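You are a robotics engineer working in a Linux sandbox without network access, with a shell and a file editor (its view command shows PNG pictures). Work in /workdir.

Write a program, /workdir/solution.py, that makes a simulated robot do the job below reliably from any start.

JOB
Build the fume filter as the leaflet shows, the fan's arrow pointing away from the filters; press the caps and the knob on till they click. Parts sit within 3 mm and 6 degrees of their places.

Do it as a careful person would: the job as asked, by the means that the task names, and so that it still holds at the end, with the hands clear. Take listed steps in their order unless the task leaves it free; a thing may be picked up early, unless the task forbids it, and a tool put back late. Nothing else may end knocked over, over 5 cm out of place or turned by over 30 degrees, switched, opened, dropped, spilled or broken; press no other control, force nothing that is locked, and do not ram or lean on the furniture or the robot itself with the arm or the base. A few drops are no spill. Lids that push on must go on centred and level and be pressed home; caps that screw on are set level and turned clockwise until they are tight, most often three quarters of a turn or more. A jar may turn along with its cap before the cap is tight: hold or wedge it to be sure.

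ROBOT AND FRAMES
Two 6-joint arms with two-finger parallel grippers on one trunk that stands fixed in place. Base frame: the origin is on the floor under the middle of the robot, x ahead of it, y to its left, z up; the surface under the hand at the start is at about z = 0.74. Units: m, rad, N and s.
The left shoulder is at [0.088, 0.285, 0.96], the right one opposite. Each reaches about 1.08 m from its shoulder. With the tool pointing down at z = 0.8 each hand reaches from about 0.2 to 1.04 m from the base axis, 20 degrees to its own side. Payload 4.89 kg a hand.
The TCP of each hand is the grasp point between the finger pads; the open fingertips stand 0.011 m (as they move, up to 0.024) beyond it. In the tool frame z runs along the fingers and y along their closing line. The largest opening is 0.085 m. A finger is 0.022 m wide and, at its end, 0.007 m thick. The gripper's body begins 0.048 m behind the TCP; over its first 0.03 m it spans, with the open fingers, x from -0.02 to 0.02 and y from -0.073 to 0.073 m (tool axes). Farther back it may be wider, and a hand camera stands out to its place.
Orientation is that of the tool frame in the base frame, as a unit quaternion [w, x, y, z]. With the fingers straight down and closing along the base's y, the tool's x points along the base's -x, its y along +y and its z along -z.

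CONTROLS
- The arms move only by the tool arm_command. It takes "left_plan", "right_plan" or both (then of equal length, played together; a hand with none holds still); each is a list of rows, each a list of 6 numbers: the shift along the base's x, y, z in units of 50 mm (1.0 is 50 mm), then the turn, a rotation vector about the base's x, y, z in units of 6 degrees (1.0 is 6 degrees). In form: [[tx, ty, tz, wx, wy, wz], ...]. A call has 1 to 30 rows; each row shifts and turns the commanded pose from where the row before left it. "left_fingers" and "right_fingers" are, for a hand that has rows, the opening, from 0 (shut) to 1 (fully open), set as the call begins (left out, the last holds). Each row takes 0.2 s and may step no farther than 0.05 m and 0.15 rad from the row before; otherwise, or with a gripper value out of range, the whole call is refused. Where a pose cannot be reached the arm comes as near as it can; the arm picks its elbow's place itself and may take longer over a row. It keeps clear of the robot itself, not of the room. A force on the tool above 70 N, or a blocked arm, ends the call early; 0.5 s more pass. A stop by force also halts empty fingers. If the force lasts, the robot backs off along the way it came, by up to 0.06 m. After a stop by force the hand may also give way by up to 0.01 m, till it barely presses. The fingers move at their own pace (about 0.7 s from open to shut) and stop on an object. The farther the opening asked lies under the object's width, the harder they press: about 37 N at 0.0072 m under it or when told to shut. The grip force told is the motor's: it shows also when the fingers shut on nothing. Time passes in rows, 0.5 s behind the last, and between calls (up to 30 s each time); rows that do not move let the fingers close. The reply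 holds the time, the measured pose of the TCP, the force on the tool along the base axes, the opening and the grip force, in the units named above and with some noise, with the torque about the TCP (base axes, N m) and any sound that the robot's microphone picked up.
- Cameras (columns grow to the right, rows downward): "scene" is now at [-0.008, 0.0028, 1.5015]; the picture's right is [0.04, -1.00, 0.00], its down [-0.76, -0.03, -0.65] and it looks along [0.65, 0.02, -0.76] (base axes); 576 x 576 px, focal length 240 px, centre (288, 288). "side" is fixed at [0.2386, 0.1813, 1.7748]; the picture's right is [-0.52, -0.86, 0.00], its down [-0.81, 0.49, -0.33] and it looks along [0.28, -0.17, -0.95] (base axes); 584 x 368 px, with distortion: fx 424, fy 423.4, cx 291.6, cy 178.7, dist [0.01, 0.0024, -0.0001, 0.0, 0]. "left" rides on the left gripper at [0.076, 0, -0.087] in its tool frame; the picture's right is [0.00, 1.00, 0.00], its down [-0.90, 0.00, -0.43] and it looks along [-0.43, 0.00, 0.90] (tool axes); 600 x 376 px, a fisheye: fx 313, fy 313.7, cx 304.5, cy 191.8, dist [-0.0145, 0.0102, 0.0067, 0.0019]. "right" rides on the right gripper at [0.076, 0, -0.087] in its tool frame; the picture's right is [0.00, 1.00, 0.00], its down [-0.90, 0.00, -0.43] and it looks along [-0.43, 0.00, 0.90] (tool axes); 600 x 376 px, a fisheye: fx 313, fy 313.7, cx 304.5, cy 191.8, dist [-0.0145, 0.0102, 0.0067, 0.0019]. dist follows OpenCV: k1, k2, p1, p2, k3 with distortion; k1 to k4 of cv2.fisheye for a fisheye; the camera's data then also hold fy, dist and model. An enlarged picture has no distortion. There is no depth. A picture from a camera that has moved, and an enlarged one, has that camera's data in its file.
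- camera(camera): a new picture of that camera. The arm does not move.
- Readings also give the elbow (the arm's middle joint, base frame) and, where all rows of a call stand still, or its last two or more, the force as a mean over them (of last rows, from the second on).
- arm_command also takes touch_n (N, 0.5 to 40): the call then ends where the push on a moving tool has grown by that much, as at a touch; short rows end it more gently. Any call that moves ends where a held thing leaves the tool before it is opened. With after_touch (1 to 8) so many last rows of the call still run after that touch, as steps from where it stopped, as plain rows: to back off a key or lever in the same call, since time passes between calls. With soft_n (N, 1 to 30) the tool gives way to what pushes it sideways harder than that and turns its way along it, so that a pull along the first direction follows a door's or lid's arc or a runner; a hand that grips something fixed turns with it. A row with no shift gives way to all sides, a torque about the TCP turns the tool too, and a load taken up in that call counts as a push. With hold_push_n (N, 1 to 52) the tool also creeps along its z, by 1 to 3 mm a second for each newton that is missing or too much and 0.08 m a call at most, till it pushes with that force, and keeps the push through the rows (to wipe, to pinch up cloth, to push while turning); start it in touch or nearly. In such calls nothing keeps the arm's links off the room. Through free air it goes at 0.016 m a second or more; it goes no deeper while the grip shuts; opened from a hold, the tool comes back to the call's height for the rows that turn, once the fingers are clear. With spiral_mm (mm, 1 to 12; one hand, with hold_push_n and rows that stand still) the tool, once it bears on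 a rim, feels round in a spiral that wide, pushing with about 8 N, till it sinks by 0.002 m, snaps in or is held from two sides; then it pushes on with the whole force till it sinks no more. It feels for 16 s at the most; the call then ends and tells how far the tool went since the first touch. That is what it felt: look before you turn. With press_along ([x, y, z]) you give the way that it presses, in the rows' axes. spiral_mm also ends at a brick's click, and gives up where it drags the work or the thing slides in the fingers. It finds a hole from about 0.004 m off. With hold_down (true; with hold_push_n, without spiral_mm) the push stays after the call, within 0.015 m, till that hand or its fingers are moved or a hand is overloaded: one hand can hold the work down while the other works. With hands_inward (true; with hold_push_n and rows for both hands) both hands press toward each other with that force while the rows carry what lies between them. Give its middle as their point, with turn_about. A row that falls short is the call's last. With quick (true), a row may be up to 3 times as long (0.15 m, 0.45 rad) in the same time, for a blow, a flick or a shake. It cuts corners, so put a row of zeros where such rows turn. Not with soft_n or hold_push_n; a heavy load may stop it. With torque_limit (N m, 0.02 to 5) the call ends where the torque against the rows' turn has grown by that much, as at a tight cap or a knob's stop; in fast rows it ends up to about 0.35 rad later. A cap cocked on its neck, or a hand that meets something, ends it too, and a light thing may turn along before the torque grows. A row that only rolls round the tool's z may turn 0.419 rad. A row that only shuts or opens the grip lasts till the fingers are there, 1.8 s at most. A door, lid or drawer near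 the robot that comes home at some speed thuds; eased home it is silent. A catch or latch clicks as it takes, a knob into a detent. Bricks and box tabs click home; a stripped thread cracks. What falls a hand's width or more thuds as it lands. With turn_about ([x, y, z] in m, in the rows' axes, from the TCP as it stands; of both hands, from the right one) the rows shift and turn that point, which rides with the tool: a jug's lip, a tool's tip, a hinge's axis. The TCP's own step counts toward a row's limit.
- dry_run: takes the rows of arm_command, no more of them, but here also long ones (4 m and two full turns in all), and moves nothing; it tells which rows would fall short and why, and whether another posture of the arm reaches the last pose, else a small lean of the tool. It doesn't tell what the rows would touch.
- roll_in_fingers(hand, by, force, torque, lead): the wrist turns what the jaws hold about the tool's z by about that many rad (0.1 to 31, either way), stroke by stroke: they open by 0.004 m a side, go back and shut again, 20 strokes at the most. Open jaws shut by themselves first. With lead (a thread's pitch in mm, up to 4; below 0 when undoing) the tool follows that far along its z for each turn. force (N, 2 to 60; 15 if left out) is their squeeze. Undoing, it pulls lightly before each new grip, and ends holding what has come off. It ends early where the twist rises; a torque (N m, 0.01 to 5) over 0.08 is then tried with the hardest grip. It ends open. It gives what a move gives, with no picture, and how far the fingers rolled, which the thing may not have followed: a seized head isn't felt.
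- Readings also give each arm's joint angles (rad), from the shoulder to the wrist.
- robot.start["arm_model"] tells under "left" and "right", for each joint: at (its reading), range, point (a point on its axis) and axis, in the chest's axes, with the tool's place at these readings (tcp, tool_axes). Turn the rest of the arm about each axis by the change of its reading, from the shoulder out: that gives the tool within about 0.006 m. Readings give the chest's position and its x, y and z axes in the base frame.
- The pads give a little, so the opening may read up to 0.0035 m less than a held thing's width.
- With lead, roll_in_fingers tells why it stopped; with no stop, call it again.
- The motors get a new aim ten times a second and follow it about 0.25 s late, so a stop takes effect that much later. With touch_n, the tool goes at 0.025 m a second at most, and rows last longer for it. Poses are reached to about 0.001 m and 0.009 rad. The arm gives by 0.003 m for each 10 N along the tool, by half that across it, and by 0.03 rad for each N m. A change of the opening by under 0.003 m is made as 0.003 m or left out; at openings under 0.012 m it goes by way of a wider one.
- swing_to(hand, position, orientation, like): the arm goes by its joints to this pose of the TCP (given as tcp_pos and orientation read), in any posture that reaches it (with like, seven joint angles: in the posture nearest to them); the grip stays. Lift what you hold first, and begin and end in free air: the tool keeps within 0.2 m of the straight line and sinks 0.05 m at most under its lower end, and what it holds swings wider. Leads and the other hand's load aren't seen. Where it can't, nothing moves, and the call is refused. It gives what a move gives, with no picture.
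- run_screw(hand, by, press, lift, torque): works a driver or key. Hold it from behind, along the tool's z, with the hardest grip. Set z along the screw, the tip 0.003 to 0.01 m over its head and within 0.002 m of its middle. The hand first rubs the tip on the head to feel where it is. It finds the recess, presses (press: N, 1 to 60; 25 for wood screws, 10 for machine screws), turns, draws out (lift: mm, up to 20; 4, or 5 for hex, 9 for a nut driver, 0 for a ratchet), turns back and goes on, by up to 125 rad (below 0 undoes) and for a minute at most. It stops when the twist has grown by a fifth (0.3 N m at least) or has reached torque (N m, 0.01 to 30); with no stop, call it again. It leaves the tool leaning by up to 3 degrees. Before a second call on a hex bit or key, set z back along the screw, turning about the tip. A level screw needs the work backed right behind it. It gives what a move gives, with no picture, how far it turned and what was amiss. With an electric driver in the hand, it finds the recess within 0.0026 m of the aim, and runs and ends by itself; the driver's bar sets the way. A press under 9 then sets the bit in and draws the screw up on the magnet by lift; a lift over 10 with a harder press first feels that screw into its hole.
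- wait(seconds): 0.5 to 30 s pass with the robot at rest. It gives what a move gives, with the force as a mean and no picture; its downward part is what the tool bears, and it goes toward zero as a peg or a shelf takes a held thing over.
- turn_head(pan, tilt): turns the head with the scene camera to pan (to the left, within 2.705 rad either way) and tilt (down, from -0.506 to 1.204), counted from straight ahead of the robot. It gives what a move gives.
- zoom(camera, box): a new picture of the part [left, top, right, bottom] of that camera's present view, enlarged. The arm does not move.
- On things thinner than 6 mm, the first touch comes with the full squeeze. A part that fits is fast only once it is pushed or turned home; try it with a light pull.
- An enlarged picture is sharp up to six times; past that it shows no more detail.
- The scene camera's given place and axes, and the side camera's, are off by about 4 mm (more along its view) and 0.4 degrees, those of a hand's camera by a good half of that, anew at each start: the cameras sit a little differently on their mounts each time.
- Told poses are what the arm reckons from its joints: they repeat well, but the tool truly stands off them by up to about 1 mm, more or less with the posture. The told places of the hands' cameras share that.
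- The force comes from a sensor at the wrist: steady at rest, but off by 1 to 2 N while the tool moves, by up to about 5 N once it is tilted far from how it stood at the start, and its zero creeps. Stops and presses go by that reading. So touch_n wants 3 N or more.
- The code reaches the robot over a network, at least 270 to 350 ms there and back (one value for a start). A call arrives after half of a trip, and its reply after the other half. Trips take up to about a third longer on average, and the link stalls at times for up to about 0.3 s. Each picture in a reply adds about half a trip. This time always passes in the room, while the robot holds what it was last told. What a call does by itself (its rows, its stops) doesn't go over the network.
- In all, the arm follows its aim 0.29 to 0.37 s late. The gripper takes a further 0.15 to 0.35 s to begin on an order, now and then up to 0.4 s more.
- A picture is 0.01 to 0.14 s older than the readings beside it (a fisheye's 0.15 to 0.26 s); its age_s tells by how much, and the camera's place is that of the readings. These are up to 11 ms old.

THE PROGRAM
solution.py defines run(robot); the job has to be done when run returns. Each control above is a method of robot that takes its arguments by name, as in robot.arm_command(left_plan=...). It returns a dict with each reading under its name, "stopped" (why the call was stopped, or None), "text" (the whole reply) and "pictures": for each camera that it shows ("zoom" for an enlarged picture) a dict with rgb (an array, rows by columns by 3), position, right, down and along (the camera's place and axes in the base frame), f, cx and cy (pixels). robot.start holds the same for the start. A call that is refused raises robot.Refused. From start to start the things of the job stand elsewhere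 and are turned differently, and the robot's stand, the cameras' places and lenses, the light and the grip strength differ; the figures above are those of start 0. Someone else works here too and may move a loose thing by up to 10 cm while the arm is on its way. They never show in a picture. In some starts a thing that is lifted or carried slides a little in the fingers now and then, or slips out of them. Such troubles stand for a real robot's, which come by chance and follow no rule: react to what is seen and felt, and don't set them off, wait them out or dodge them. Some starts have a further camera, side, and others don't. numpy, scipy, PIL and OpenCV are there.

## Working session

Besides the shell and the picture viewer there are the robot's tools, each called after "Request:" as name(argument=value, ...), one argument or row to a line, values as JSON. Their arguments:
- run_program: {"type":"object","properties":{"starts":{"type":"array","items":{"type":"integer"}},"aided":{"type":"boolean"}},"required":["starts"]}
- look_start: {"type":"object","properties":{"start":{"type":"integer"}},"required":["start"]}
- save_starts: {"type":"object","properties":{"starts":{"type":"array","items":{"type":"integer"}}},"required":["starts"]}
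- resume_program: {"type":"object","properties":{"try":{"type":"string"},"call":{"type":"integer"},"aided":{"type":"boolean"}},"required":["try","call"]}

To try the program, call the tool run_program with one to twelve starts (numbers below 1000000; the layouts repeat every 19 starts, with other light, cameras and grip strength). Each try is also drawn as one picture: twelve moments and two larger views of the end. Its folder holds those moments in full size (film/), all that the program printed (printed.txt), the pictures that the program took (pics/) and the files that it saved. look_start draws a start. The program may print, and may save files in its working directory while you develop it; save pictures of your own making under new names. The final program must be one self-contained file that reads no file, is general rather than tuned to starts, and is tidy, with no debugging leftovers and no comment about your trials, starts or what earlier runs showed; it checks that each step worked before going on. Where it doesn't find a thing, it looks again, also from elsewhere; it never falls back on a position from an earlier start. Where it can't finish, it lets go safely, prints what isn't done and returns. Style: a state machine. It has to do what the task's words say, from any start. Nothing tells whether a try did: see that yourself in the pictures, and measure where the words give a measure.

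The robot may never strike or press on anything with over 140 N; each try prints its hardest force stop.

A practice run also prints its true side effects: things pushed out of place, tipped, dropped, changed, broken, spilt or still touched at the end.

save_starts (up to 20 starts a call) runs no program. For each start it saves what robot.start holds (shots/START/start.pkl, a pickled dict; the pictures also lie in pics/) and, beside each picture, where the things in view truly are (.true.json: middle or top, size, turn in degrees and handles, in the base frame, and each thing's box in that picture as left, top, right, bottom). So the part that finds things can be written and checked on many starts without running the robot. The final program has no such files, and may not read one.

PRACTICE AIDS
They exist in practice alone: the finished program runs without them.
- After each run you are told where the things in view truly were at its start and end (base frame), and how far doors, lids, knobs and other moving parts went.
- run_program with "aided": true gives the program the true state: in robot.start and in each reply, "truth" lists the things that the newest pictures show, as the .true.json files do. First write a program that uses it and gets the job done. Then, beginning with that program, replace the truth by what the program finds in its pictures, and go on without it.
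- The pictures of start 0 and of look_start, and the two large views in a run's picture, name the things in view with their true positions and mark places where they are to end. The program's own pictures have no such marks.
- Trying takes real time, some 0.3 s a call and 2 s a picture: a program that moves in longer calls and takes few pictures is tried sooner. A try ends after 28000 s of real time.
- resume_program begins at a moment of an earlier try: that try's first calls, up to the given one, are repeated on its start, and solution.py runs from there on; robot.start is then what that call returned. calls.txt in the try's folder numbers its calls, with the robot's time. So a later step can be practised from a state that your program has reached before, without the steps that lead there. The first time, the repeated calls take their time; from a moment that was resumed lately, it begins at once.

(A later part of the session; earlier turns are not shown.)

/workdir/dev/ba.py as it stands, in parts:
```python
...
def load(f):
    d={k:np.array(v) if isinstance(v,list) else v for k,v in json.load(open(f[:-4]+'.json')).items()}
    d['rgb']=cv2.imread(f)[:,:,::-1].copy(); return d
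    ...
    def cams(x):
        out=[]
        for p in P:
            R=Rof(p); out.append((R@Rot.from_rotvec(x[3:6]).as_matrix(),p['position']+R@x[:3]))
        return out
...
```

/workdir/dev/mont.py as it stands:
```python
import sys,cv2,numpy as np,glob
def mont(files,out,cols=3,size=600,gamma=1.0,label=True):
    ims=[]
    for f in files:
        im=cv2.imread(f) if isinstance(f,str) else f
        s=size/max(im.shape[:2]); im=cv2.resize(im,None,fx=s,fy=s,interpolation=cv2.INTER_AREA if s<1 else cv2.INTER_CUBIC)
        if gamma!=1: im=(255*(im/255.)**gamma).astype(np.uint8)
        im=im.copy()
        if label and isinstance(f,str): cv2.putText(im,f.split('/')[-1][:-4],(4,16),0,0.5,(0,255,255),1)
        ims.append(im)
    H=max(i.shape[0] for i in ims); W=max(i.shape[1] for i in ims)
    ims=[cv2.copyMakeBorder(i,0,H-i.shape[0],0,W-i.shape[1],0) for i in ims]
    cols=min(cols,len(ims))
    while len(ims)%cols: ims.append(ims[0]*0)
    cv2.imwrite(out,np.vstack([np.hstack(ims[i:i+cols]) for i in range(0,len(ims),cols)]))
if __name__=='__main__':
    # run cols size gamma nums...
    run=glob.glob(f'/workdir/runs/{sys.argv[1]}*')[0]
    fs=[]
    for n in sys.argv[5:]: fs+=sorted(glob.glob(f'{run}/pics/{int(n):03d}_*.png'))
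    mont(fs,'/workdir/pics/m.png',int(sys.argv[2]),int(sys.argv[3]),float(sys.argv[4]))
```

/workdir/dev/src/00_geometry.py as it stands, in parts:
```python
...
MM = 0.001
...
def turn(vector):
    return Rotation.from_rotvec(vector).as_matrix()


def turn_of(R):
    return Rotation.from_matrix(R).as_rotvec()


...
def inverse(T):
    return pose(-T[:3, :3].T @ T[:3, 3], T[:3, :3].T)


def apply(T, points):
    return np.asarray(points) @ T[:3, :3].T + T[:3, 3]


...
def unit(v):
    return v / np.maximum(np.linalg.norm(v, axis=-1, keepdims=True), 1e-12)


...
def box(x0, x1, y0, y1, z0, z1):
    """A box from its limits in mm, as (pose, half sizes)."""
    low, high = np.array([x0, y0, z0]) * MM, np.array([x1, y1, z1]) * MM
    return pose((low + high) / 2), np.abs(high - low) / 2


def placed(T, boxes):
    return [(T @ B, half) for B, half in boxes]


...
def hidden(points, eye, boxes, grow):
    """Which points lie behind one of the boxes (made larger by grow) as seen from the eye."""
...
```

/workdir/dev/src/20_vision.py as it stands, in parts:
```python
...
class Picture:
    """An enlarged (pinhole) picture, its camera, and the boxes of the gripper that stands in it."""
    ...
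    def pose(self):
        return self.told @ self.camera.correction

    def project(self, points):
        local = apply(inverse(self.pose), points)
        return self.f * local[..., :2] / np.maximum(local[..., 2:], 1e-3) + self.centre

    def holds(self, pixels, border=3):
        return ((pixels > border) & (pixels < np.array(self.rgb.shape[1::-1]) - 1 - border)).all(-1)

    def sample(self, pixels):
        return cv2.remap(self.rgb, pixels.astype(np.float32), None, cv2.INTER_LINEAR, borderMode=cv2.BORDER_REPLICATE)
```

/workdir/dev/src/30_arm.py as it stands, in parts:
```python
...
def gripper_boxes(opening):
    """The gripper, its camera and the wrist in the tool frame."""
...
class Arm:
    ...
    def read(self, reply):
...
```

View /workdir/pics/m.png

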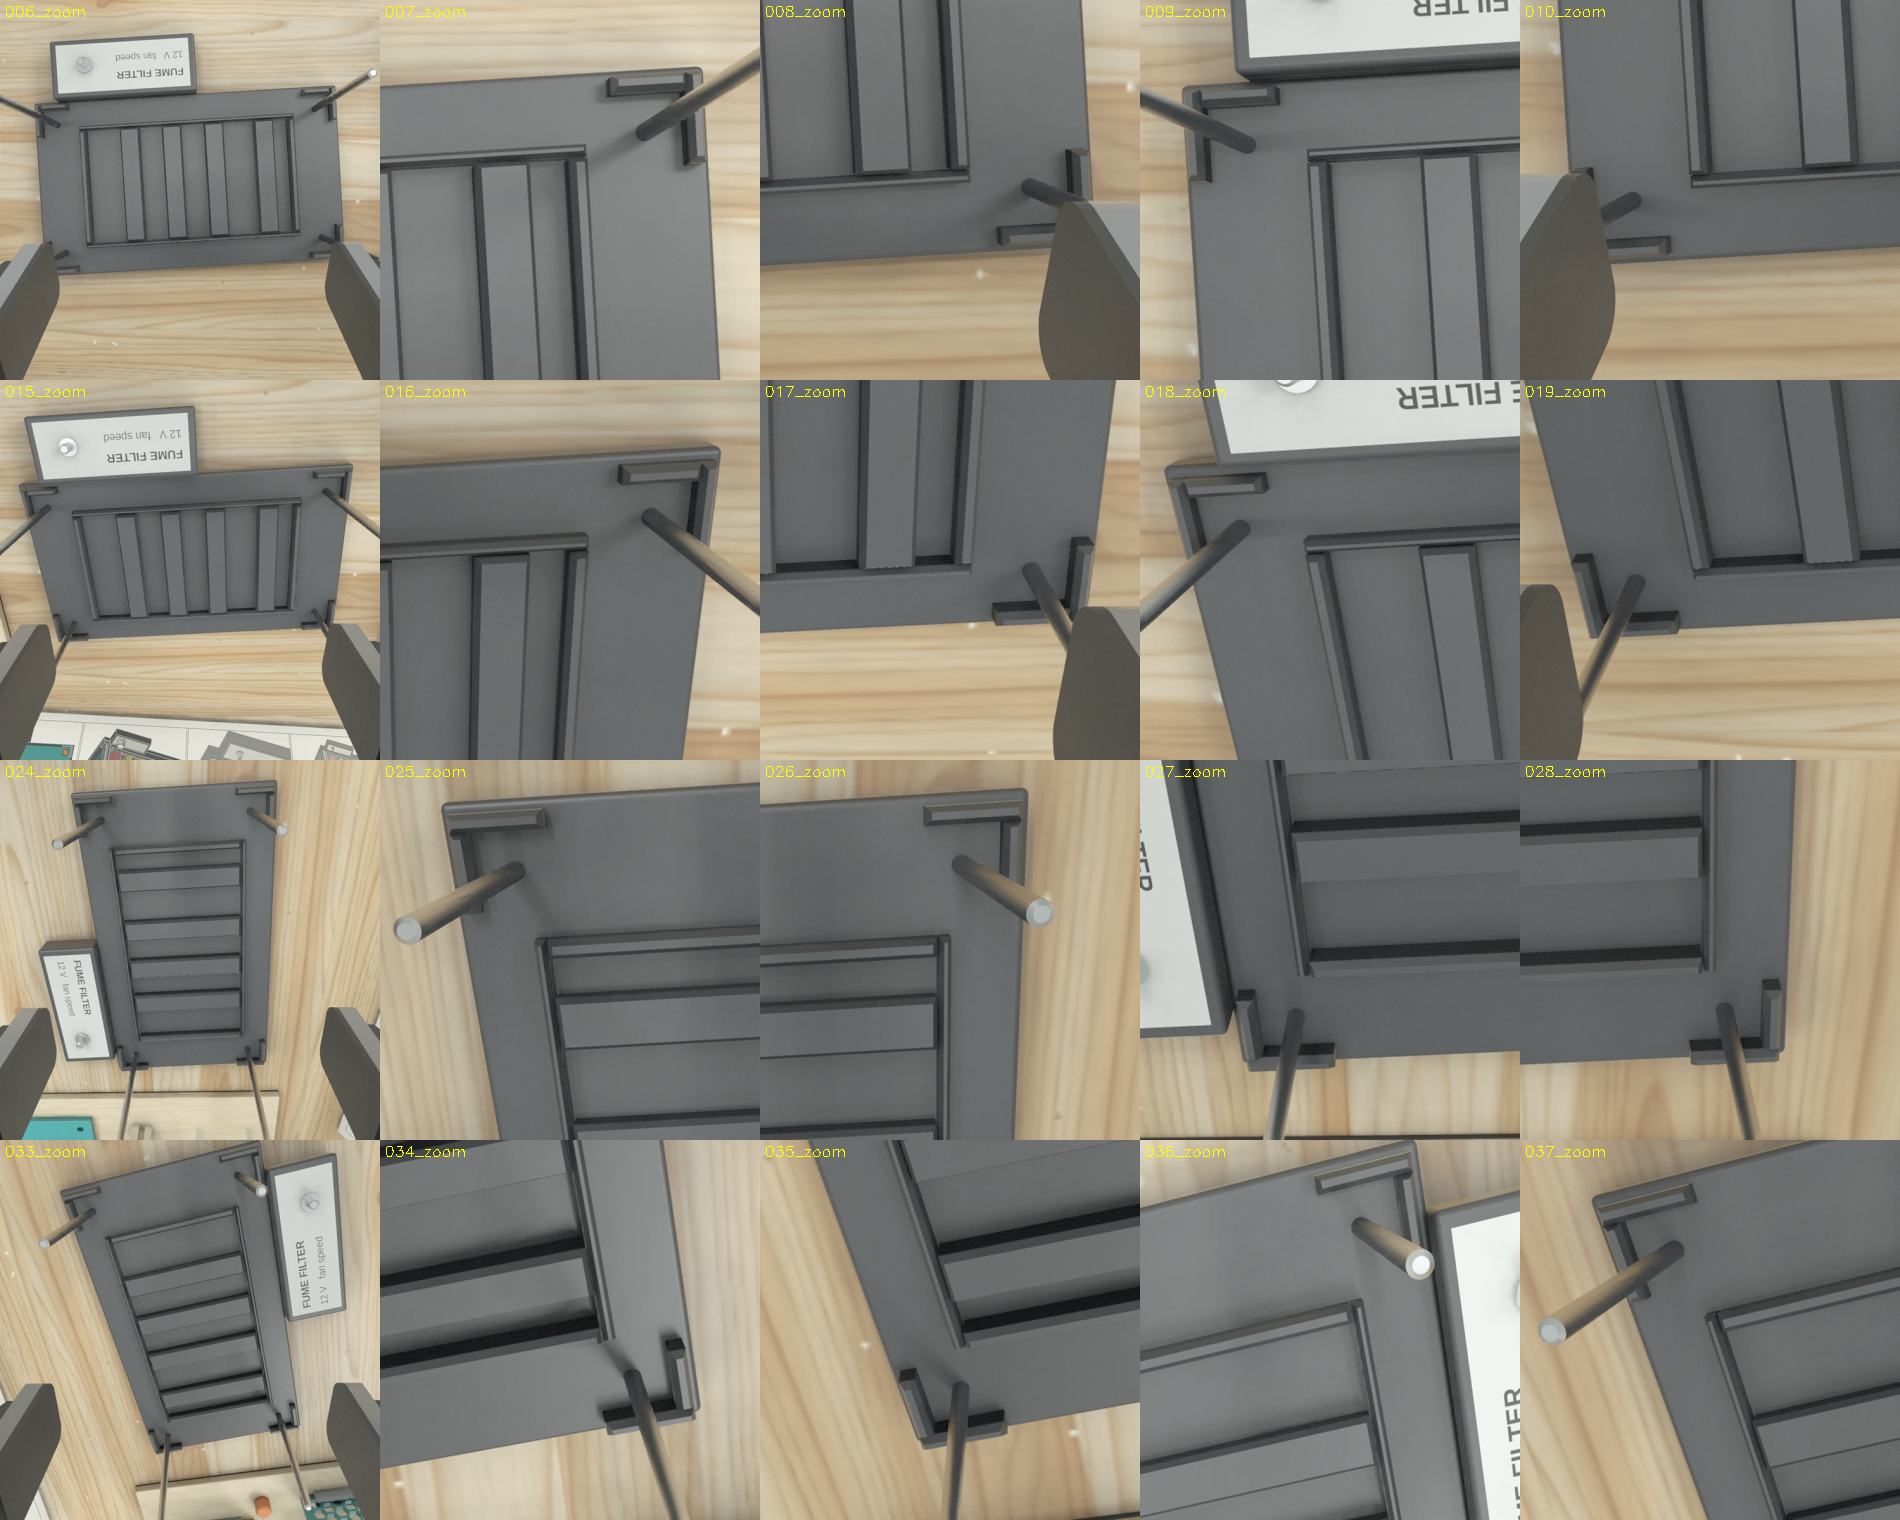

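```bash
cd /workdir; cat > dev/src/10_models.py <<'E'
# ---------------------------------------------------------------- models of the parts (mm)
# An edge sample is a row: point, half its length along the edge, the normals of the two faces that
# meet there, the radius of the rounding, and whether it gets darker (-1) or brighter (1) outward.

def straight(a, b, face, other, radius=0, shade=0, step=8):
    a, b = np.array(a, float), np.array(b, float)
    count = int(np.linalg.norm(b - a) / step) + 1
    return [np.r_[(a + (b - a) * (i + 0.5) / count) * MM, (b - a) / count * 0.4 * MM, face, other, radius * MM, shade]
            for i in range(count)]


def frame(x0, x1, y0, y1, z, face=Z, radius=0, shade=0):
    """The four edges around a level face."""
    x0, x1, y0, y1, z = x0 + radius, x1 - radius, y0 + radius, y1 - radius, z - radius * face[2]
    sides = (((x0, y0), (x1, y0), -Y), ((x0, y1), (x1, y1), Y), ((x0, y0), (x0, y1), -X), ((x1, y0), (x1, y1), X))
    return [row for a, b, other in sides for row in straight((*a, z), (*b, z), face, other, radius, shade)]


def uprights(x0, x1, y0, y1, z0, z1, radius=0):
    return [row for x, a in ((x0 + radius, -X), (x1 - radius, X)) for y, b in ((y0 + radius, -Y), (y1 - radius, Y))
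            for row in straight((x, y, z0), (x, y, z1), a, b, radius)]


def shaft(x, y, z0, z1, radius):
    return uprights(x - radius, x + radius, y - radius, y + radius, z0, z1, radius)


def ring(x, y, z, radius, face=Z, shade=0, count=12):
    around = [turn(Z * 2 * np.pi * (i + 0.5) / count) @ X for i in range(count)]
    return [np.r_[(np.array([x, y, z]) + radius * d) * MM, np.cross(Z, d) * radius * 1.5 / count * MM, face, d, 0, shade]
            for d in around]


@dataclass(eq=False)
class Shape:
    name: str
    size: tuple
    colour: str
    boxes: list
    edges: np.ndarray

    def __post_init__(self):
        self.half = np.array(self.size) * MM / 2
        self.edges = np.array(self.edges)
E
cat >> dev/src/20_vision.py <<'E'
def outline(shape, T, picture, others=()):
    """The edges of a shape that the picture should show: points, their half lengths, outward directions, shades."""
    R, eye, edges = T[:3, :3], picture.pose[:3, 3], shape.edges
    points, along, face, other = apply(T, edges[:, :3]), edges[:, 3:6] @ R.T, edges[:, 6:9] @ R.T, edges[:, 9:12] @ R.T
    ray = unit(points - eye)
    a, b = -(face * ray).sum(1), -(other * ray).sum(1)
    out = unit(np.cross(along, ray))
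    out *= np.where((out * (other - 0.01 * face)).sum(1) < 0, -1, 1)[:, None]
    points = points + edges[:, 12:13] * out
    keep = (a * b < 0) | (edges[:, 12] == 0) & (np.minimum(a, b) > 0.12) | (edges[:, 13] != 0) & (a > 0)
    keep &= (np.abs((unit(along) * ray).sum(1)) < 0.985) & picture.holds(picture.project(points), 8)
    keep[keep] = ~hidden(points[keep], eye, placed(T, shape.boxes), -0.3 * MM)
    keep[keep] = ~hidden(points[keep], eye, picture.blockers + list(others), 1 * MM)
    return points[keep], along[keep], out[keep], edges[keep, 13], keep


CHANNELS = np.array([[0.33, 0.34, 0.33], [0.8, -0.8, 0], [0.5, 0.5, -1.0]], np.float32).T


class Probe:
    """Cuts across the expected edges in one picture: how strong an edge each offset along a cut shows."""

    def __init__(self, shape, T, picture, others, reach):
        points, along, out, shade, self.keep = outline(shape, T, picture, others)
        self.count, self.picture, self.points = len(points), picture, points
        if not self.count:
            return
        pixels = picture.project(points)
        tangent = picture.project(points + along) - pixels
        normal = unit(tangent)[:, ::-1] * [1, -1]
        normal *= np.sign(((picture.project(points + MM * out) - pixels) * normal).sum(1))[:, None]
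        C = picture.pose
        local = apply(inverse(C), points)
        self.scale = picture.f / local[:, 2]
        pull = np.c_[normal, -(normal * local[:, :2]).sum(1) / local[:, 2]] * self.scale[:, None]
        self.by_camera = -np.c_[pull, np.cross(local, pull)]
        self.by_pose = np.c_[pull @ C[:3, :3].T, np.cross(points - T[:3, 3], pull @ C[:3, :3].T)]
        self.half = int(np.clip(reach * np.median(self.scale), 4, 70)) + 4
        cut = pixels[:, None] + np.arange(-self.half, self.half + 1)[:, None] * normal[:, None]
        colours = sum(picture.sample(cut + s * tangent[:, None]) for s in np.linspace(-1, 1, 5)) / 5
        slope = gaussian_filter1d(colours @ CHANNELS, 1.2, axis=1, order=1)
        strength = np.linalg.norm(slope, axis=2) * (slope[..., 0] * shade[:, None] >= 0) * picture.holds(cut)
        self.strength = strength / np.sqrt(colours.mean(2) / 128 + 0.1)
        self.pixels, self.normal = pixels, normal

    def peaks(self, expected, width):
        """The best edge near the expected offset on each cut: its offset in pixels and its weight."""
        s = self.strength
        offsets = np.arange(1 - self.half, self.half)
        top = (s[:, 1:-1] > s[:, :-2]) & (s[:, 1:-1] >= s[:, 2:])
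        merit = top * np.sqrt(s[:, 1:-1]) * np.exp(-0.5 * ((offsets - expected[:, None]) / width[:, None]) ** 2)
        rows, best = np.arange(self.count), merit.argmax(1)
        a, b, c = s[rows, best], s[rows, best + 1], s[rows, best + 2]
        fine = np.clip(0.5 * (a - c) / np.minimum(a - 2 * b + c, -1e-6), -0.5, 0.5)
        return offsets[best] + fine, top[rows, best] * b ** 2 / (b ** 2 + 3.0 ** 2)


def nudged(T, step):
    return pose(T[:3, 3] + step[:3], turn(step[3:]) @ T[:3, :3])


def fit(shape, T, pictures, spread, others=(), axes=np.eye(3), camera=None, widths=(3, 2, 1.2, 0.7, 0.4, 0.3)):
    """Moves a shape from T till its edges lie on those of the pictures; gives its pose and the share that is borne out.

    spread: how far it may be off (three shifts and three turns, along axes). With camera, its mounting is fitted too.
    """
    frame6 = np.kron(np.eye(2), axes)
    stiff = np.zeros((12, 12))
    stiff[:6, :6] = frame6 @ np.diag(1 / np.square(spread)) @ frame6.T
    stiff[6:, 6:] = np.diag(1 / np.square([2 * MM] * 3 + [0.005] * 3 if camera else [1e-9] * 6))
    start, support = T, 0.0
    for width in np.array(widths) * MM:
        probes = [p for p in (Probe(shape, T, picture, others, 2.5 * width) for picture in pictures) if p.count]
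        if not probes:
            return T, 0.0
        J = np.vstack([np.c_[p.by_pose, p.by_camera] for p in probes])
        scale = np.concatenate([p.scale for p in probes])
        noise = np.hypot(0.5, 0.25 * MM * scale) * 2
        gone = np.r_[T[:3, 3] - start[:3, 3], turn_of(T[:3, :3] @ start[:3, :3].T), np.zeros(6)]
        if camera:
            gone[6:] = np.r_[camera.correction[:3, 3], turn_of(camera.correction[:3, :3])]
        step = np.zeros(12)
        for _ in range(3):
            found = [p.peaks(np.c_[p.by_pose, p.by_camera] @ step, np.hypot(1.0, width * p.scale)) for p in probes]
            offset, weight = (np.concatenate(column) for column in zip(*found))
            miss = (offset - J @ step) / np.hypot(0.7, 0.6 * width * scale)
            w = weight / (1 + miss ** 2) ** 2 / noise ** 2
            step = np.linalg.solve(J.T @ (J * w[:, None]) + stiff, J.T @ (w * offset) - stiff @ gone)
        T = nudged(T, step[:6])
        if camera:
            camera.correction = camera.correction @ pose(step[6:9], turn(step[9:]))
        support = float(np.mean(weight * (np.abs(offset - J @ step) < np.hypot(1.0, 0.5 * MM * scale))))
    return T, support


E
cat > dev/lab.py <<'E'
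"""dev helpers: load sources, data, draw overlays"""
import glob,pickle,json,sys,os
for f in sorted(glob.glob('/workdir/dev/src/[0-7]*.py')): exec(compile(open(f).read(),f,'exec'),globals())
sys.path.insert(0,'/workdir/dev')
from mont import mont
np.set_printoptions(precision=2,suppress=True,linewidth=160)
class Cam:
    def __init__(s): s.correction=np.eye(4)
def load8(path):
    d=pickle.load(open(path,'rb')); cams={n:Cam() for n in('left','right',None)}
    for p in d['pics']:
        p['pic']=Picture(p['data'],cams[p['hand']],placed(p['tool'],gripper_boxes(p['opening'])) if p['hand'] else [])
    d['cams']=cams
    return d
def draw(pic,items,gamma=0.7,up=1):
    im=(255*(pic.rgb[...,::-1]/255)**gamma).astype(np.uint8).copy()
    if up!=1: im=cv2.resize(im,None,fx=up,fy=up,interpolation=cv2.INTER_CUBIC)
    for it in items:
        shape,T=it[:2]; others=it[2] if len(it)>2 else ()
        pts,al,out,sh,_=outline(shape,T,pic,others)
        if not len(pts): continue
        a=(pic.project(pts-al*0.6)+.5)*up-.5; b=(pic.project(pts+al*0.6)+.5)*up-.5
        for p,q in zip(a,b): cv2.line(im,tuple((p*16).astype(int).tolist()),tuple((q*16).astype(int).tolist()),(255,0,255),1,cv2.LINE_AA,4)
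    return im
def show(T): return np.r_[T[:3,3]*1000,np.degrees(turn_of(T[:3,:3]))]
E
cat > dev/basefit.py <<'E'
from lab import *
D=dict(px=118,py=68,pz=10,pr=1.5,lx0=-5,lx1=95,ly0=-108,ly1=-72,lz=24,cx0=-9,cx1=99,cy0=-112,cy1=-68,cz=24,cr=1.5,rx=100,ry=50,rr=2.5,rz=108,rt=1.6,
       r0=-58.5,r1=-20.5,r2=11.5,r3=43.5,rw=6.2,ribz=20,sx=75,sy=-90,sz=40,sr=3,srt=2)
def base(D):
    g=type('G',(),D)
    e=frame(-g.px,g.px,-g.py,g.py,g.pz,Z,g.pr)+frame(-g.px,g.px,-g.py,g.py,0,-Z,g.pr)
    e+=frame(g.lx0,g.lx1,g.ly0,g.ly1,g.lz,shade=-1)+frame(g.cx0,g.cx1,g.cy0,g.cy1,g.cz,Z,g.cr)
    boxes=[box(-g.px+1,g.px-1,-g.py+1,g.py-1,0,g.pz-1),box(g.cx0+1,g.cx1-1,g.cy0+1,g.cy1-1,0,g.cz-1)]
    for x in(-g.rx,g.rx):
        for y in(-g.ry,g.ry):
            e+=shaft(x,y,24,104,g.rr)+ring(x,y,g.rz,g.rt,count=8)
            boxes.append(box(x-1.7,x+1.7,y-1.7,y+1.7,10,104))
    for x in(g.r0,g.r1,g.r2,g.r3):
        for s in(-1,1): e+=straight((x+s*g.rw,-36,g.ribz),(x+s*g.rw,36,g.ribz),Z,s*X,shade=-1)
    e+=shaft(g.sx,g.sy,28,36,g.sr)+ring(g.sx,g.sy,g.sz,g.srt,count=8)
    return Shape('base',(236,136,10),'black',boxes,e)
if __name__=='__main__':
    S=base(D); ims=[]
    for s in (0,1,6):
        d=load8(f'/workdir/runs/008_start{s}/data.pkl')
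        for h in('left','right'):
            P=[p['pic'] for p in d['pics'] if p['hand']==h and p['tag'] in('roll','shift')]
            T,sup=fit(S,d['B'],P,[3*MM,3*MM,0.01*MM,1e-4,1e-4,0.02],camera=d['cams'][h],widths=(3,3,2,2,1.2,1,.7,.5,.4,.3))
            print(s,h,show(inverse(d['B'])@T),round(sup,2),show(d['cams'][h].correction))
            if s==0: ims+=[draw(p,[(S,T)],up=1.5) for p in P[1:3]]
    mont(ims,'/workdir/pics/m.png',2,900)
E
cd dev; time python3 basefit.py
```

```text
0 left [ 0.93 -1.41  0.    0.    0.    0.03] 0.71 [ 0.42  2.4   1.6  -0.06 -0.1   0.2 ]
0 right [-0.28  0.08  0.    0.    0.    0.3 ] 0.68 [-0.66  3.2   2.96  0.29  0.11  0.18]
1 left [ 1.47  0.69 -0.    0.   -0.   -0.16] 0.71 [-0.81 -0.07 -1.02  0.18  0.06  0.17]
1 right [-1.13  1.74 -0.    0.   -0.   -0.17] 0.71 [-2.22  2.12 -0.58  0.13 -0.23 -0.02]
6 left [-1.37 -0.41 -0.    0.    0.   -0.56] 0.64 [ 1.57  3.65 -0.34  0.01  0.13 -0.15]
6 right [-0.38  0.62  0.    0.    0.   -0.32] 0.73 [-0.43  0.46  1.5   0.19  0.06  0.03]
real	0m2.435s
user	0m2.255s
sys	0m0.327s
```

View /workdir/pics/m.png

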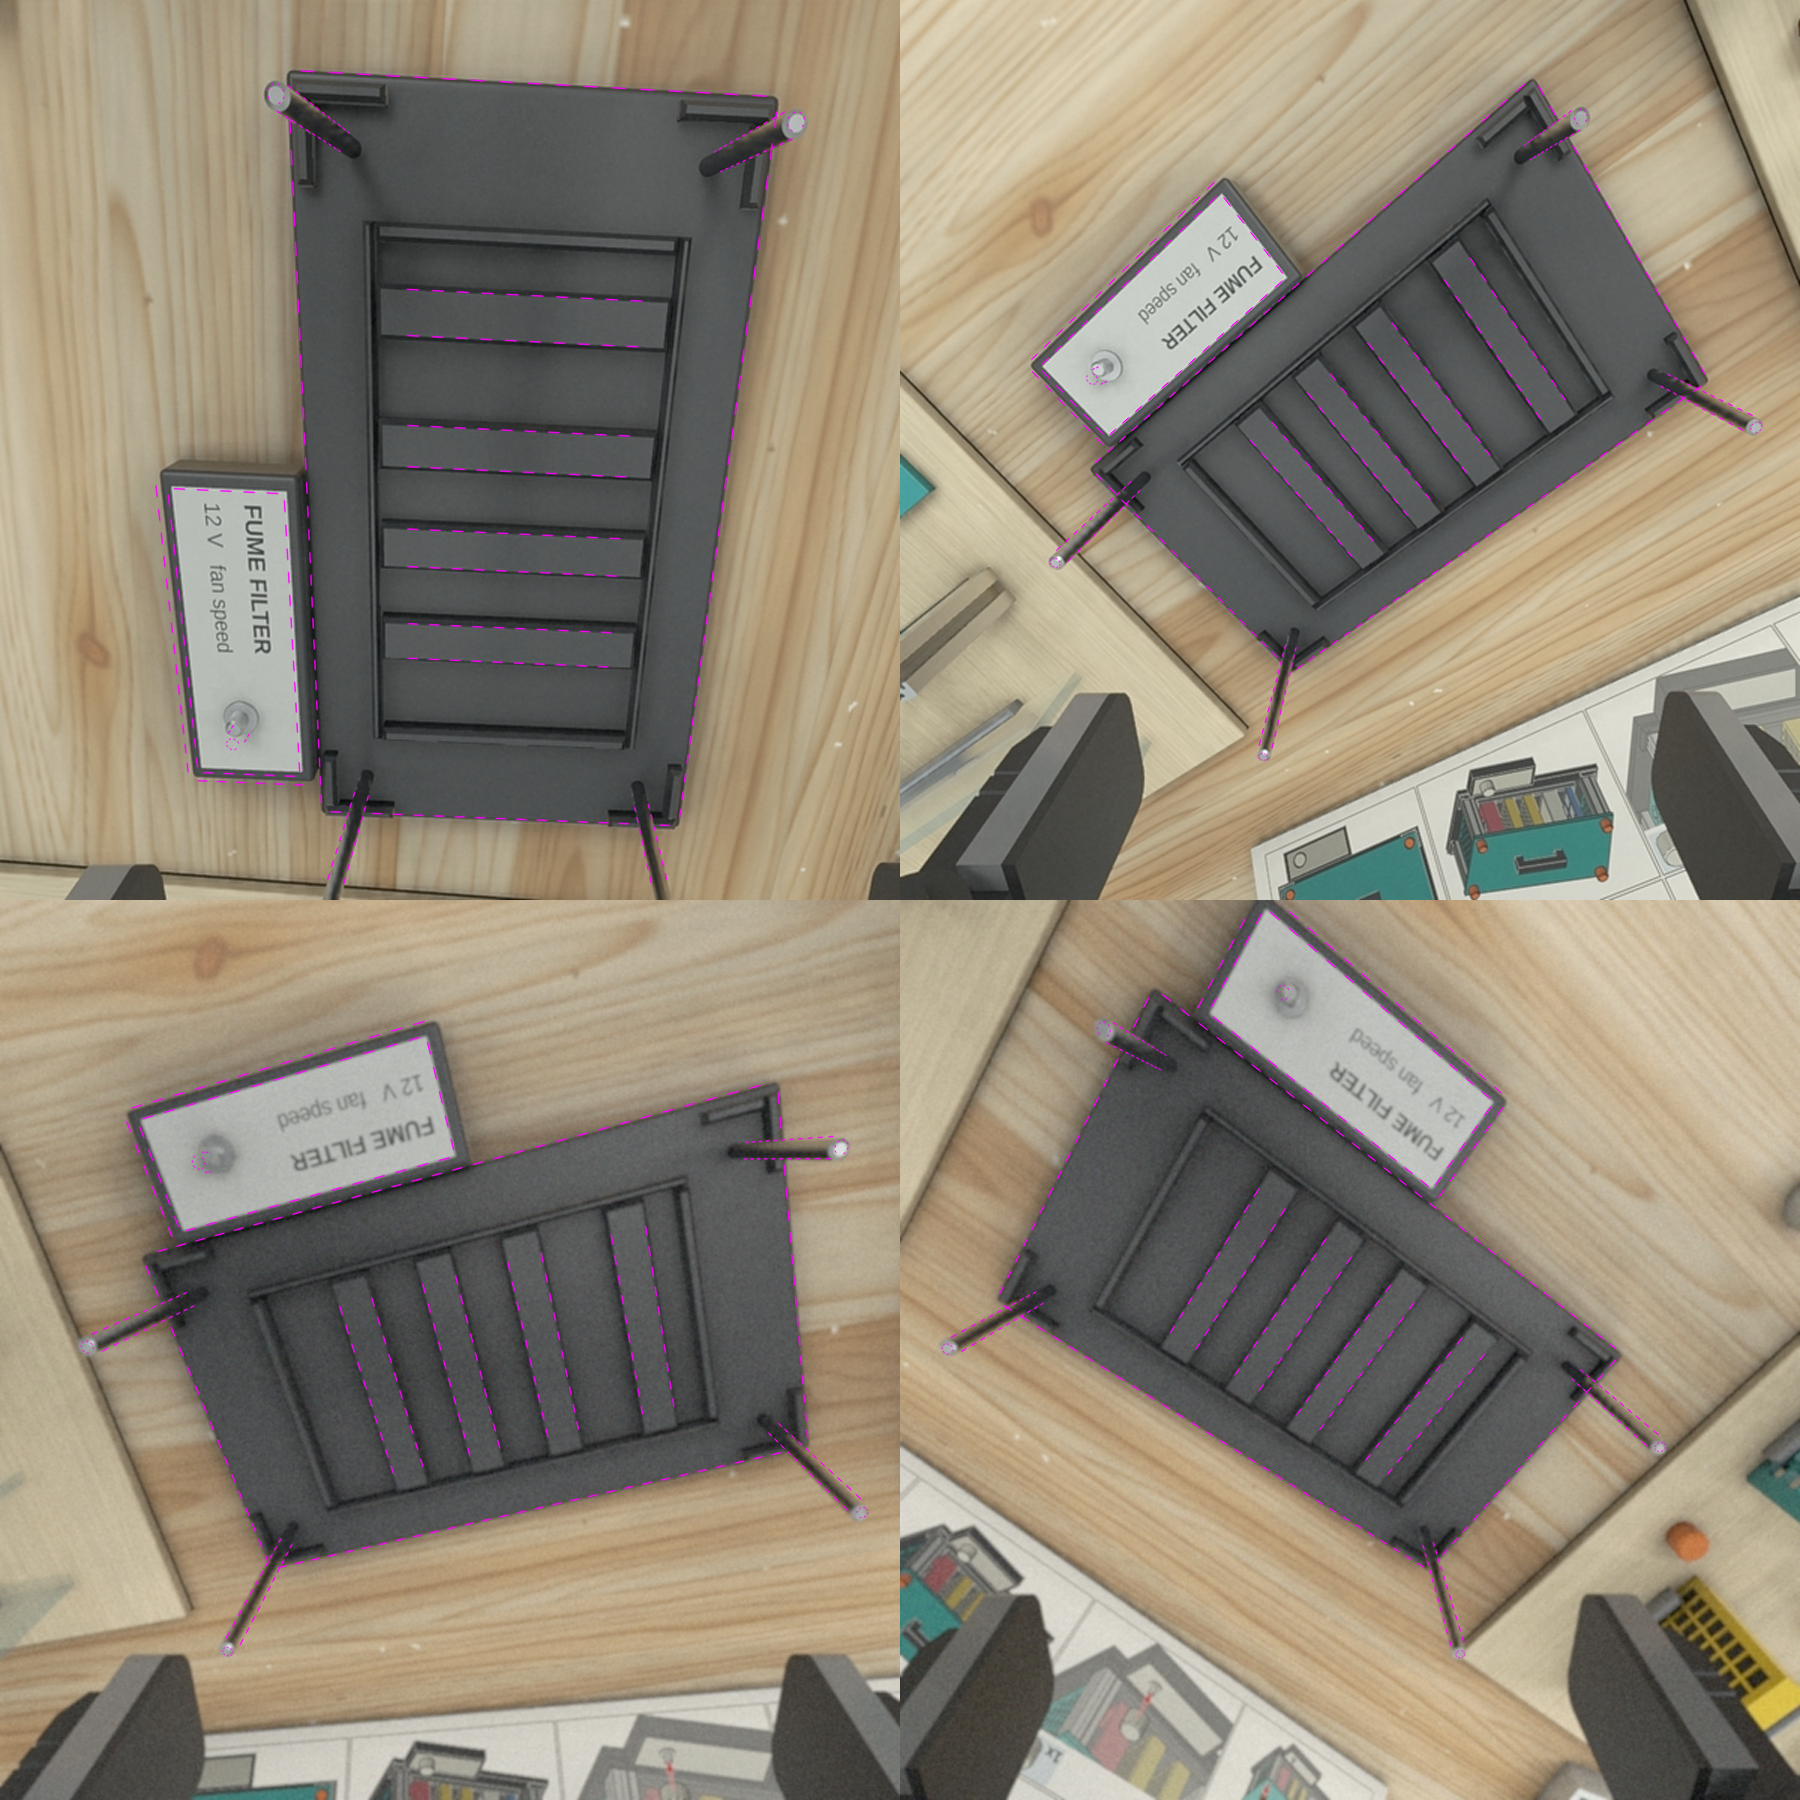

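```bash
cd /workdir/dev; cat >> lab.py <<'E'
def dimfit(builder,D,free,groups,widths,spread,cam_sig=(1e-9,1e-9),others=(),verbose=True):
    """groups: list of dict(T,pics,cam); joint fit of dims, poses, camera corrections"""
    n=len(free)
    for g in groups: g.setdefault('T0',g['T'].copy())
    for width in np.array(widths)*MM:
        S=builder(D); dE=[]
        for k in free:
            for eps in(1e-3,-1e-3):
                E2=builder({**D,k:D[k]+eps}).edges
                if E2.shape==S.edges.shape: dE.append((E2-S.edges)/eps); break
            else: dE.append(S.edges*0)
        dE=np.array(dE).reshape(n,*S.edges.shape)
        N=n+12*len(groups); H=np.zeros((N,N)); b=np.zeros(N); H[:n,:n]+=np.eye(n)/2.0**2; res=[]
        for gi,g in enumerate(groups):
            sl=np.r_[np.arange(n),n+12*gi+np.arange(12)]
            st=np.diag(1/np.square(list(g.get('spread',spread))+[cam_sig[0]]*3+[cam_sig[1]]*3))
            T=g['T']; c=g['cam'].correction
            gone=np.r_[T[:3,3]-g['T0'][:3,3],turn_of(T[:3,:3]@g['T0'][:3,:3].T),c[:3,3],turn_of(c[:3,:3])]*np.r_[np.ones(6),np.ones(6)*(cam_sig[0]>1e-8)]
            H[np.ix_(sl[n:],sl[n:])]+=st; b[sl[n:]]-=st@gone
            for pic in g['pics']:
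                p=Probe(S,T,pic,g.get('others',others),2.5*width)
                if not p.count: continue
                out=outline(S,T,pic,g.get('others',others))[2]
                Jd=np.stack([((dE[i][p.keep,:3]@T[:3,:3].T+dE[i][p.keep,12:13]*out)*p.by_pose[:,:3]).sum(1) for i in range(n)],1) if n else np.zeros((p.count,0))
                J=np.c_[Jd,p.by_pose,p.by_camera]
                off,w=p.peaks(np.zeros(p.count),np.hypot(1,width*p.scale))
                w=w/(1+(off/np.hypot(.7,.6*width*p.scale))**2)**2/(2*np.hypot(.5,.25*MM*p.scale))**2
                H[np.ix_(sl,sl)]+=J.T@(J*w[:,None]); b[sl]+=J.T@(w*off); res.append(np.c_[off,w])
        x=np.linalg.solve(H,b)
        for i,k in enumerate(free): D[k]+=x[i]
        for gi,g in enumerate(groups):
            s=x[n+12*gi:n+12*gi+12]; g['T']=nudged(g['T'],s[:6]); g['cam'].correction=g['cam'].correction@pose(s[6:9],turn(s[9:]))
    sd=np.sqrt(np.diag(np.linalg.inv(H)))[:n]; res=np.vstack(res)
    if verbose: print(' '.join(f'{k}={D[k]:.2f}({s:.2f})' for k,s in zip(free,sd)),'| median px',np.median(np.abs(res[:,0])).round(2))
E
cat > /tmp/a.py <<'E'
from basefit import *
G=[]
D.update(lz=20,cz=20,sz=34)
for s in (0,1,6):
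    d=load8(f'/workdir/runs/008_start{s}/data.pkl')
    for h in('left','right'):
        G.append(dict(T=d['B'],pics=[p['pic'] for p in d['pics'] if p['hand']==h and p['tag'] in('roll','shift')],cam=d['cams'][h],name=(s,h)))
sp=[3*MM,3*MM,0.01*MM,1e-4,1e-4,0.02]
dimfit(base,D,[],G,[3,3,2,2],sp,(2*MM,.005))
free=[k for k in D if k not in('rx','ry','rz')]
dimfit(base,D,free,G,[2.5]*4+[1.5]*4+[1]*4+[.5]*6,sp,(2*MM,.005))
dimfit(base,D,free+['ry','rz'],G,[.4]*6,sp,(2*MM,.005))
S=base(D)
for g in G:
    print(g['name'],show(inverse(g['T0'])@g['T']),show(g['cam'].correction))
    print('   per picture:',*[show(inverse(g['T'])@fit(S,g['T'],[p],[3*MM]*2+[1e-5,1e-4,1e-4,.02],widths=(1,.5,.3))[0])[[0,1,5]] for p in g['pics']])
pickle.dump(D,open('baseD.pkl','wb'))
mont([draw(g['pics'][i],[(S,g['T'])],up=1.5) for g in (G[0],G[5]) for i in (1,8)],'/workdir/pics/m.png',2,900)
E
PYTHONPATH=. python3 /tmp/a.py
```

```text
Traceback (most recent call last):
  File "/tmp/a.py", line 1, in <module>
    from basefit import *
  File "/workdir/dev/basefit.py", line 1, in <module>
    from lab import *
  File "/workdir/dev/lab.py", line 3, in <module>
    for f in sorted(glob.glob('/workdir/dev/src/[0-7]*.py')): exec(compile(open(f).read(),f,'exec'),globals())
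                                                              ~~~~^^^^^^^^^^^^^^^^^^^^^^^^^^^^^^^^^^^^^^^^^^^^
  File "/workdir/dev/src/00_geometry.py", line 5, in <module>
    import cv2
ModuleNotFoundError: No module named 'cv2'
```

```bash
cd /workdir/dev; echo $PYTHONPATH; cat > /workdir/dev/py <<'E'
#!/bin/bash
PYTHONPATH=$PYTHONPATH:/workdir/dev exec python3 "$@"
E
chmod +x py; ./py /tmp/a.py
```

```text
 | median px 1.04
px=117.59(0.05) py=67.79(0.04) pz=18.82(0.34) pr=7.26(0.35) lx0=-5.34(0.06) lx1=95.35(0.07) ly0=-108.27(0.04) ly1=-71.54(0.04) lz=21.60(0.11) cx0=-9.83(0.10) cx1=99.69(0.09) cy0=-111.65(0.07) cy1=-67.99(0.08) cz=20.42(0.70) cr=0.59(1.04) rr=2.15(0.02) rt=2.46(0.03) r0=-58.43(0.03) r1=-20.44(0.03) r2=11.53(0.03) r3=43.49(0.04) rw=6.18(0.01) ribz=20.87(0.09) sx=73.99(0.10) sy=-91.33(0.08) sz=33.22(0.24) sr=2.50(0.08) srt=2.02(0.07) | median px 0.24
px=117.60(0.05) py=67.80(0.04) pz=17.82(1.01) pr=6.86(0.66) lx0=-5.33(0.06) lx1=95.36(0.07) ly0=-108.27(0.04) ly1=-71.54(0.04) lz=21.11(0.49) cx0=-9.83(0.10) cx1=99.71(0.10) cy0=-111.65(0.07) cy1=-68.00(0.08) cz=19.97(0.82) cr=0.66(1.05) rr=2.14(0.02) rt=2.46(0.03) r0=-58.42(0.03) r1=-20.44(0.03) r2=11.54(0.03) r3=43.49(0.04) rw=6.18(0.01) ribz=20.37(0.49) sx=73.92(0.10) sy=-91.38(0.08) sz=32.59(0.52) sr=2.47(0.09) srt=2.11(0.07) ry=50.00(0.02) rz=107.52(0.49) | median px 0.24
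(0, 'left') [ 0.95 -1.7  -0.    0.    0.    0.07] [-0.39  1.92  0.64 -0.21  0.03  0.23]
   per picture: [-0.11 -0.11  0.02] [-0.02  0.19  0.  ] [0.02 0.12 0.02] [0.03 0.02 0.01] [-0.01 -0.19  0.01] [-0.02 -0.14  0.02] [ 0.1   0.03 -0.03] [ 0.06 -0.1  -0.06] [-0.    0.02 -0.03]
(0, 'right') [-0.31 -0.11  0.   -0.    0.    0.15] [ 0.55  1.93  2.28  0.02 -0.1   0.12]
   per picture: [-0.13  0.21  0.03] [ 0.17 -0.01  0.04] [ 0.12 -0.12  0.02] [-0.1  -0.04 -0.04] [-0.   -0.01 -0.04] [ 0.12  0.05 -0.01] [0.03 0.08 0.01] [-0.03 -0.14  0.01] [ 0.03  0.03 -0.09]
(1, 'left') [ 1.51  0.65 -0.   -0.   -0.   -0.17] [-1.13  0.27 -1.72  0.17  0.12  0.18]
   per picture: [ 0.02  0.03 -0.01] [-0.01  0.04 -0.01] [-0.05  0.06  0.01] [-0.02 -0.01  0.03] [-0.03  0.03 -0.01] [-0.1  -0.15  0.05] [0.09 0.01 0.02] [-0.04 -0.16 -0.04] [0.16 0.05 0.01]
(1, 'right') [-1.14  1.5  -0.   -0.   -0.   -0.08] [-3.84  1.37 -1.34 -0.06  0.05  0.03]
   per picture: [ 0.04 -0.06 -0.01] [0.03 0.   0.  ] [-0.24 -0.28  0.05] [ 0.1   0.13 -0.02] [ 0.02 -0.01 -0.03] [-0.07 -0.09  0.02] [-0.14 -0.04 -0.01] [0.16 0.28 0.05] [ 0.03  0.18 -0.02]
(6, 'left') [-1.32 -0.7  -0.   -0.   -0.   -0.48] [ 1.72  2.86 -1.14 -0.17  0.12 -0.09]
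   per picture: [-0.03 -0.11  0.07] [ 0.08  0.01 -0.06] [-0.06  0.01  0.02] [-0.18  0.02  0.06] [ 0.13  0.11 -0.02] [-0.05  0.01  0.01] [ 0.11  0.14 -0.07] [ 0.08 -0.32  0.02] [-0.01 -0.04  0.03]
(6, 'right') [-0.46  0.39  0.    0.    0.   -0.43] [ 0.26 -0.17  0.48  0.01 -0.06  0.04]
   per picture: [ 0.12  0.07 -0.03] [ 0.04 -0.15  0.01] [-0.08  0.07  0.  ] [0.   0.02 0.  ] [0.01 0.23 0.  ] [-0.12 -0.09  0.03] [-0.03 -0.    0.  ] [ 0.15 -0.42  0.06] [-0.14  0.02 -0.02]
```

```bash
cd /workdir/dev; python3 - <<'E'
s=open('src/20_vision.py').read()
s=s.replace('''        slope = gaussian_filter1d(colours @ CHANNELS, 1.2, axis=1, order=1)
        strength = np.linalg.norm(slope, axis=2) * (slope[..., 0] * shade[:, None] >= 0) * picture.holds(cut)
        self.strength = strength / np.sqrt(colours.mean(2) / 128 + 0.1)
''','''        light = (colours / 255) ** GAMMA
        slope = gaussian_filter1d(light @ CHANNELS, 1.2, axis=1, order=1)
        self.strength = np.linalg.norm(slope, axis=2) * (slope[..., 0] * shade[:, None] >= 0) * picture.holds(cut)
        self.level = gaussian_filter1d(light.mean(2), 2.0, axis=1) + 0.01
''')
s=s.replace('''        merit = top * np.sqrt(s[:, 1:-1]) * np.exp''','''        contrast = top * s[:, 1:-1] / self.level[:, 1:-1] ** 0.8
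        merit = np.sqrt(contrast) * np.exp''')
s=s.replace('''        return offsets[best] + fine, top[rows, best] * b ** 2 / (b ** 2 + 3.0 ** 2)''','''        return offsets[best] + fine, 1 - 1 / (1 + (contrast[rows, best] / 0.03) ** 2)''')
s=s.replace("CHANNELS =","GAMMA = 2.2\nCHANNELS =")
open('src/20_vision.py','w').write(s)
E
cat > /tmp/a.py <<'E'
from basefit import *
import lab
for gam in (1.6,2.2):
  lab.GAMMA=gam
  for sel in ([(0,'left'),(1,'left')],[(0,'right'),(6,'left')],[(1,'right'),(6,'right')]):
    G=[]
    D.update(lz=21,cz=21,sz=33,sx=74,sy=-91.3,cx0=-10,cx1=100,rt=2.4,ribz=20.5)
    for s,h in sel:
        d=load8(f'/workdir/runs/008_start{s}/data.pkl')
        G.append(dict(T=d['B'],pics=[p['pic'] for p in d['pics'] if p['hand']==h and p['tag'] in('roll','shift')],cam=d['cams'][h],name=(s,h)))
    sp=[3*MM,3*MM,0.01*MM,1e-4,1e-4,0.02]
    dimfit(base,D,[],G,[3,3,2,2],sp,(2*MM,.005),verbose=False)
    free=[k for k in D if k not in('rx','ry','rz','pr','pz','cr','r0','r1','r2','r3')]
    print(gam,sel);dimfit(base,D,free,G,[1.5]*2+[1]*3+[.5]*5,sp,(2*MM,.005))
E
./py /tmp/a.py
```

```text
1.6 [(0, 'left'), (1, 'left')]
px=118.16(0.06) py=68.01(0.04) lx0=-4.98(0.10) lx1=95.22(0.14) ly0=-108.28(0.10) ly1=-72.17(0.08) lz=18.58(0.20) cx0=-9.98(0.19) cx1=100.01(0.17) cy0=-112.07(0.12) cy1=-67.46(0.20) cz=18.30(0.28) rr=2.29(0.03) rt=1.83(0.07) rw=6.04(0.02) ribz=18.43(0.13) sx=73.32(0.24) sy=-91.44(0.18) sz=31.30(0.46) sr=2.91(0.17) srt=2.32(0.13) | median px 0.34
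1.6 [(0, 'right'), (6, 'left')]
px=117.98(0.06) py=67.99(0.05) lx0=-5.13(0.09) lx1=95.06(0.10) ly0=-108.19(0.06) ly1=-71.96(0.06) lz=18.87(0.16) cx0=-9.96(0.15) cx1=99.70(0.16) cy0=-111.98(0.10) cy1=-65.95(0.15) cz=18.62(0.30) rr=2.27(0.03) rt=1.36(0.08) rw=6.06(0.02) ribz=18.24(0.12) sx=74.02(0.19) sy=-91.19(0.15) sz=31.78(0.52) sr=2.37(0.17) srt=2.07(0.14) | median px 0.26
1.6 [(1, 'right'), (6, 'right')]
px=118.20(0.06) py=68.27(0.05) lx0=-5.09(0.11) lx1=95.18(0.11) ly0=-108.16(0.07) ly1=-71.97(0.07) lz=18.66(0.21) cx0=-10.13(0.15) cx1=100.05(0.14) cy0=-112.08(0.11) cy1=-66.37(0.12) cz=18.10(0.34) rr=2.22(0.03) rt=1.95(0.07) rw=6.03(0.03) ribz=18.48(0.15) sx=74.17(0.15) sy=-92.11(0.13) sz=30.30(0.43) sr=1.91(0.14) srt=2.04(0.11) | median px 0.46
2.2 [(0, 'left'), (1, 'left')]
px=118.05(0.05) py=68.01(0.04) lx0=-4.92(0.10) lx1=95.17(0.14) ly0=-108.20(0.10) ly1=-72.16(0.08) lz=18.23(0.20) cx0=-9.92(0.20) cx1=100.00(0.17) cy0=-112.03(0.12) cy1=-66.42(0.17) cz=18.03(0.28) rr=2.34(0.03) rt=1.75(0.07) rw=6.03(0.02) ribz=18.12(0.13) sx=72.44(0.26) sy=-90.07(0.20) sz=33.48(0.56) sr=2.15(0.19) srt=2.29(0.14) | median px 0.3
2.2 [(0, 'right'), (6, 'left')]
px=118.07(0.06) py=68.09(0.05) lx0=-5.03(0.09) lx1=94.99(0.10) ly0=-108.12(0.06) ly1=-72.06(0.06) lz=18.77(0.16) cx0=-10.00(0.15) cx1=99.77(0.16) cy0=-112.05(0.10) cy1=-65.36(0.19) cz=18.57(0.30) rr=2.32(0.03) rt=1.34(0.08) rw=6.02(0.02) ribz=18.26(0.13) sx=74.14(0.17) sy=-91.17(0.15) sz=31.89(0.48) sr=2.32(0.17) srt=2.00(0.13) | median px 0.26
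2.2 [(1, 'right'), (6, 'right')]
px=118.23(0.06) py=68.29(0.06) lx0=-5.04(0.11) lx1=95.09(0.11) ly0=-108.10(0.08) ly1=-72.02(0.07) lz=18.59(0.22) cx0=-10.15(0.15) cx1=100.00(0.15) cy0=-112.08(0.11) cy1=-65.97(0.13) cz=18.13(0.34) rr=2.34(0.03) rt=2.05(0.08) rw=6.01(0.03) ribz=18.57(0.16) sx=74.20(0.15) sy=-92.04(0.14) sz=30.41(0.48) sr=1.90(0.15) srt=2.06(0.12) | median px 0.56
```

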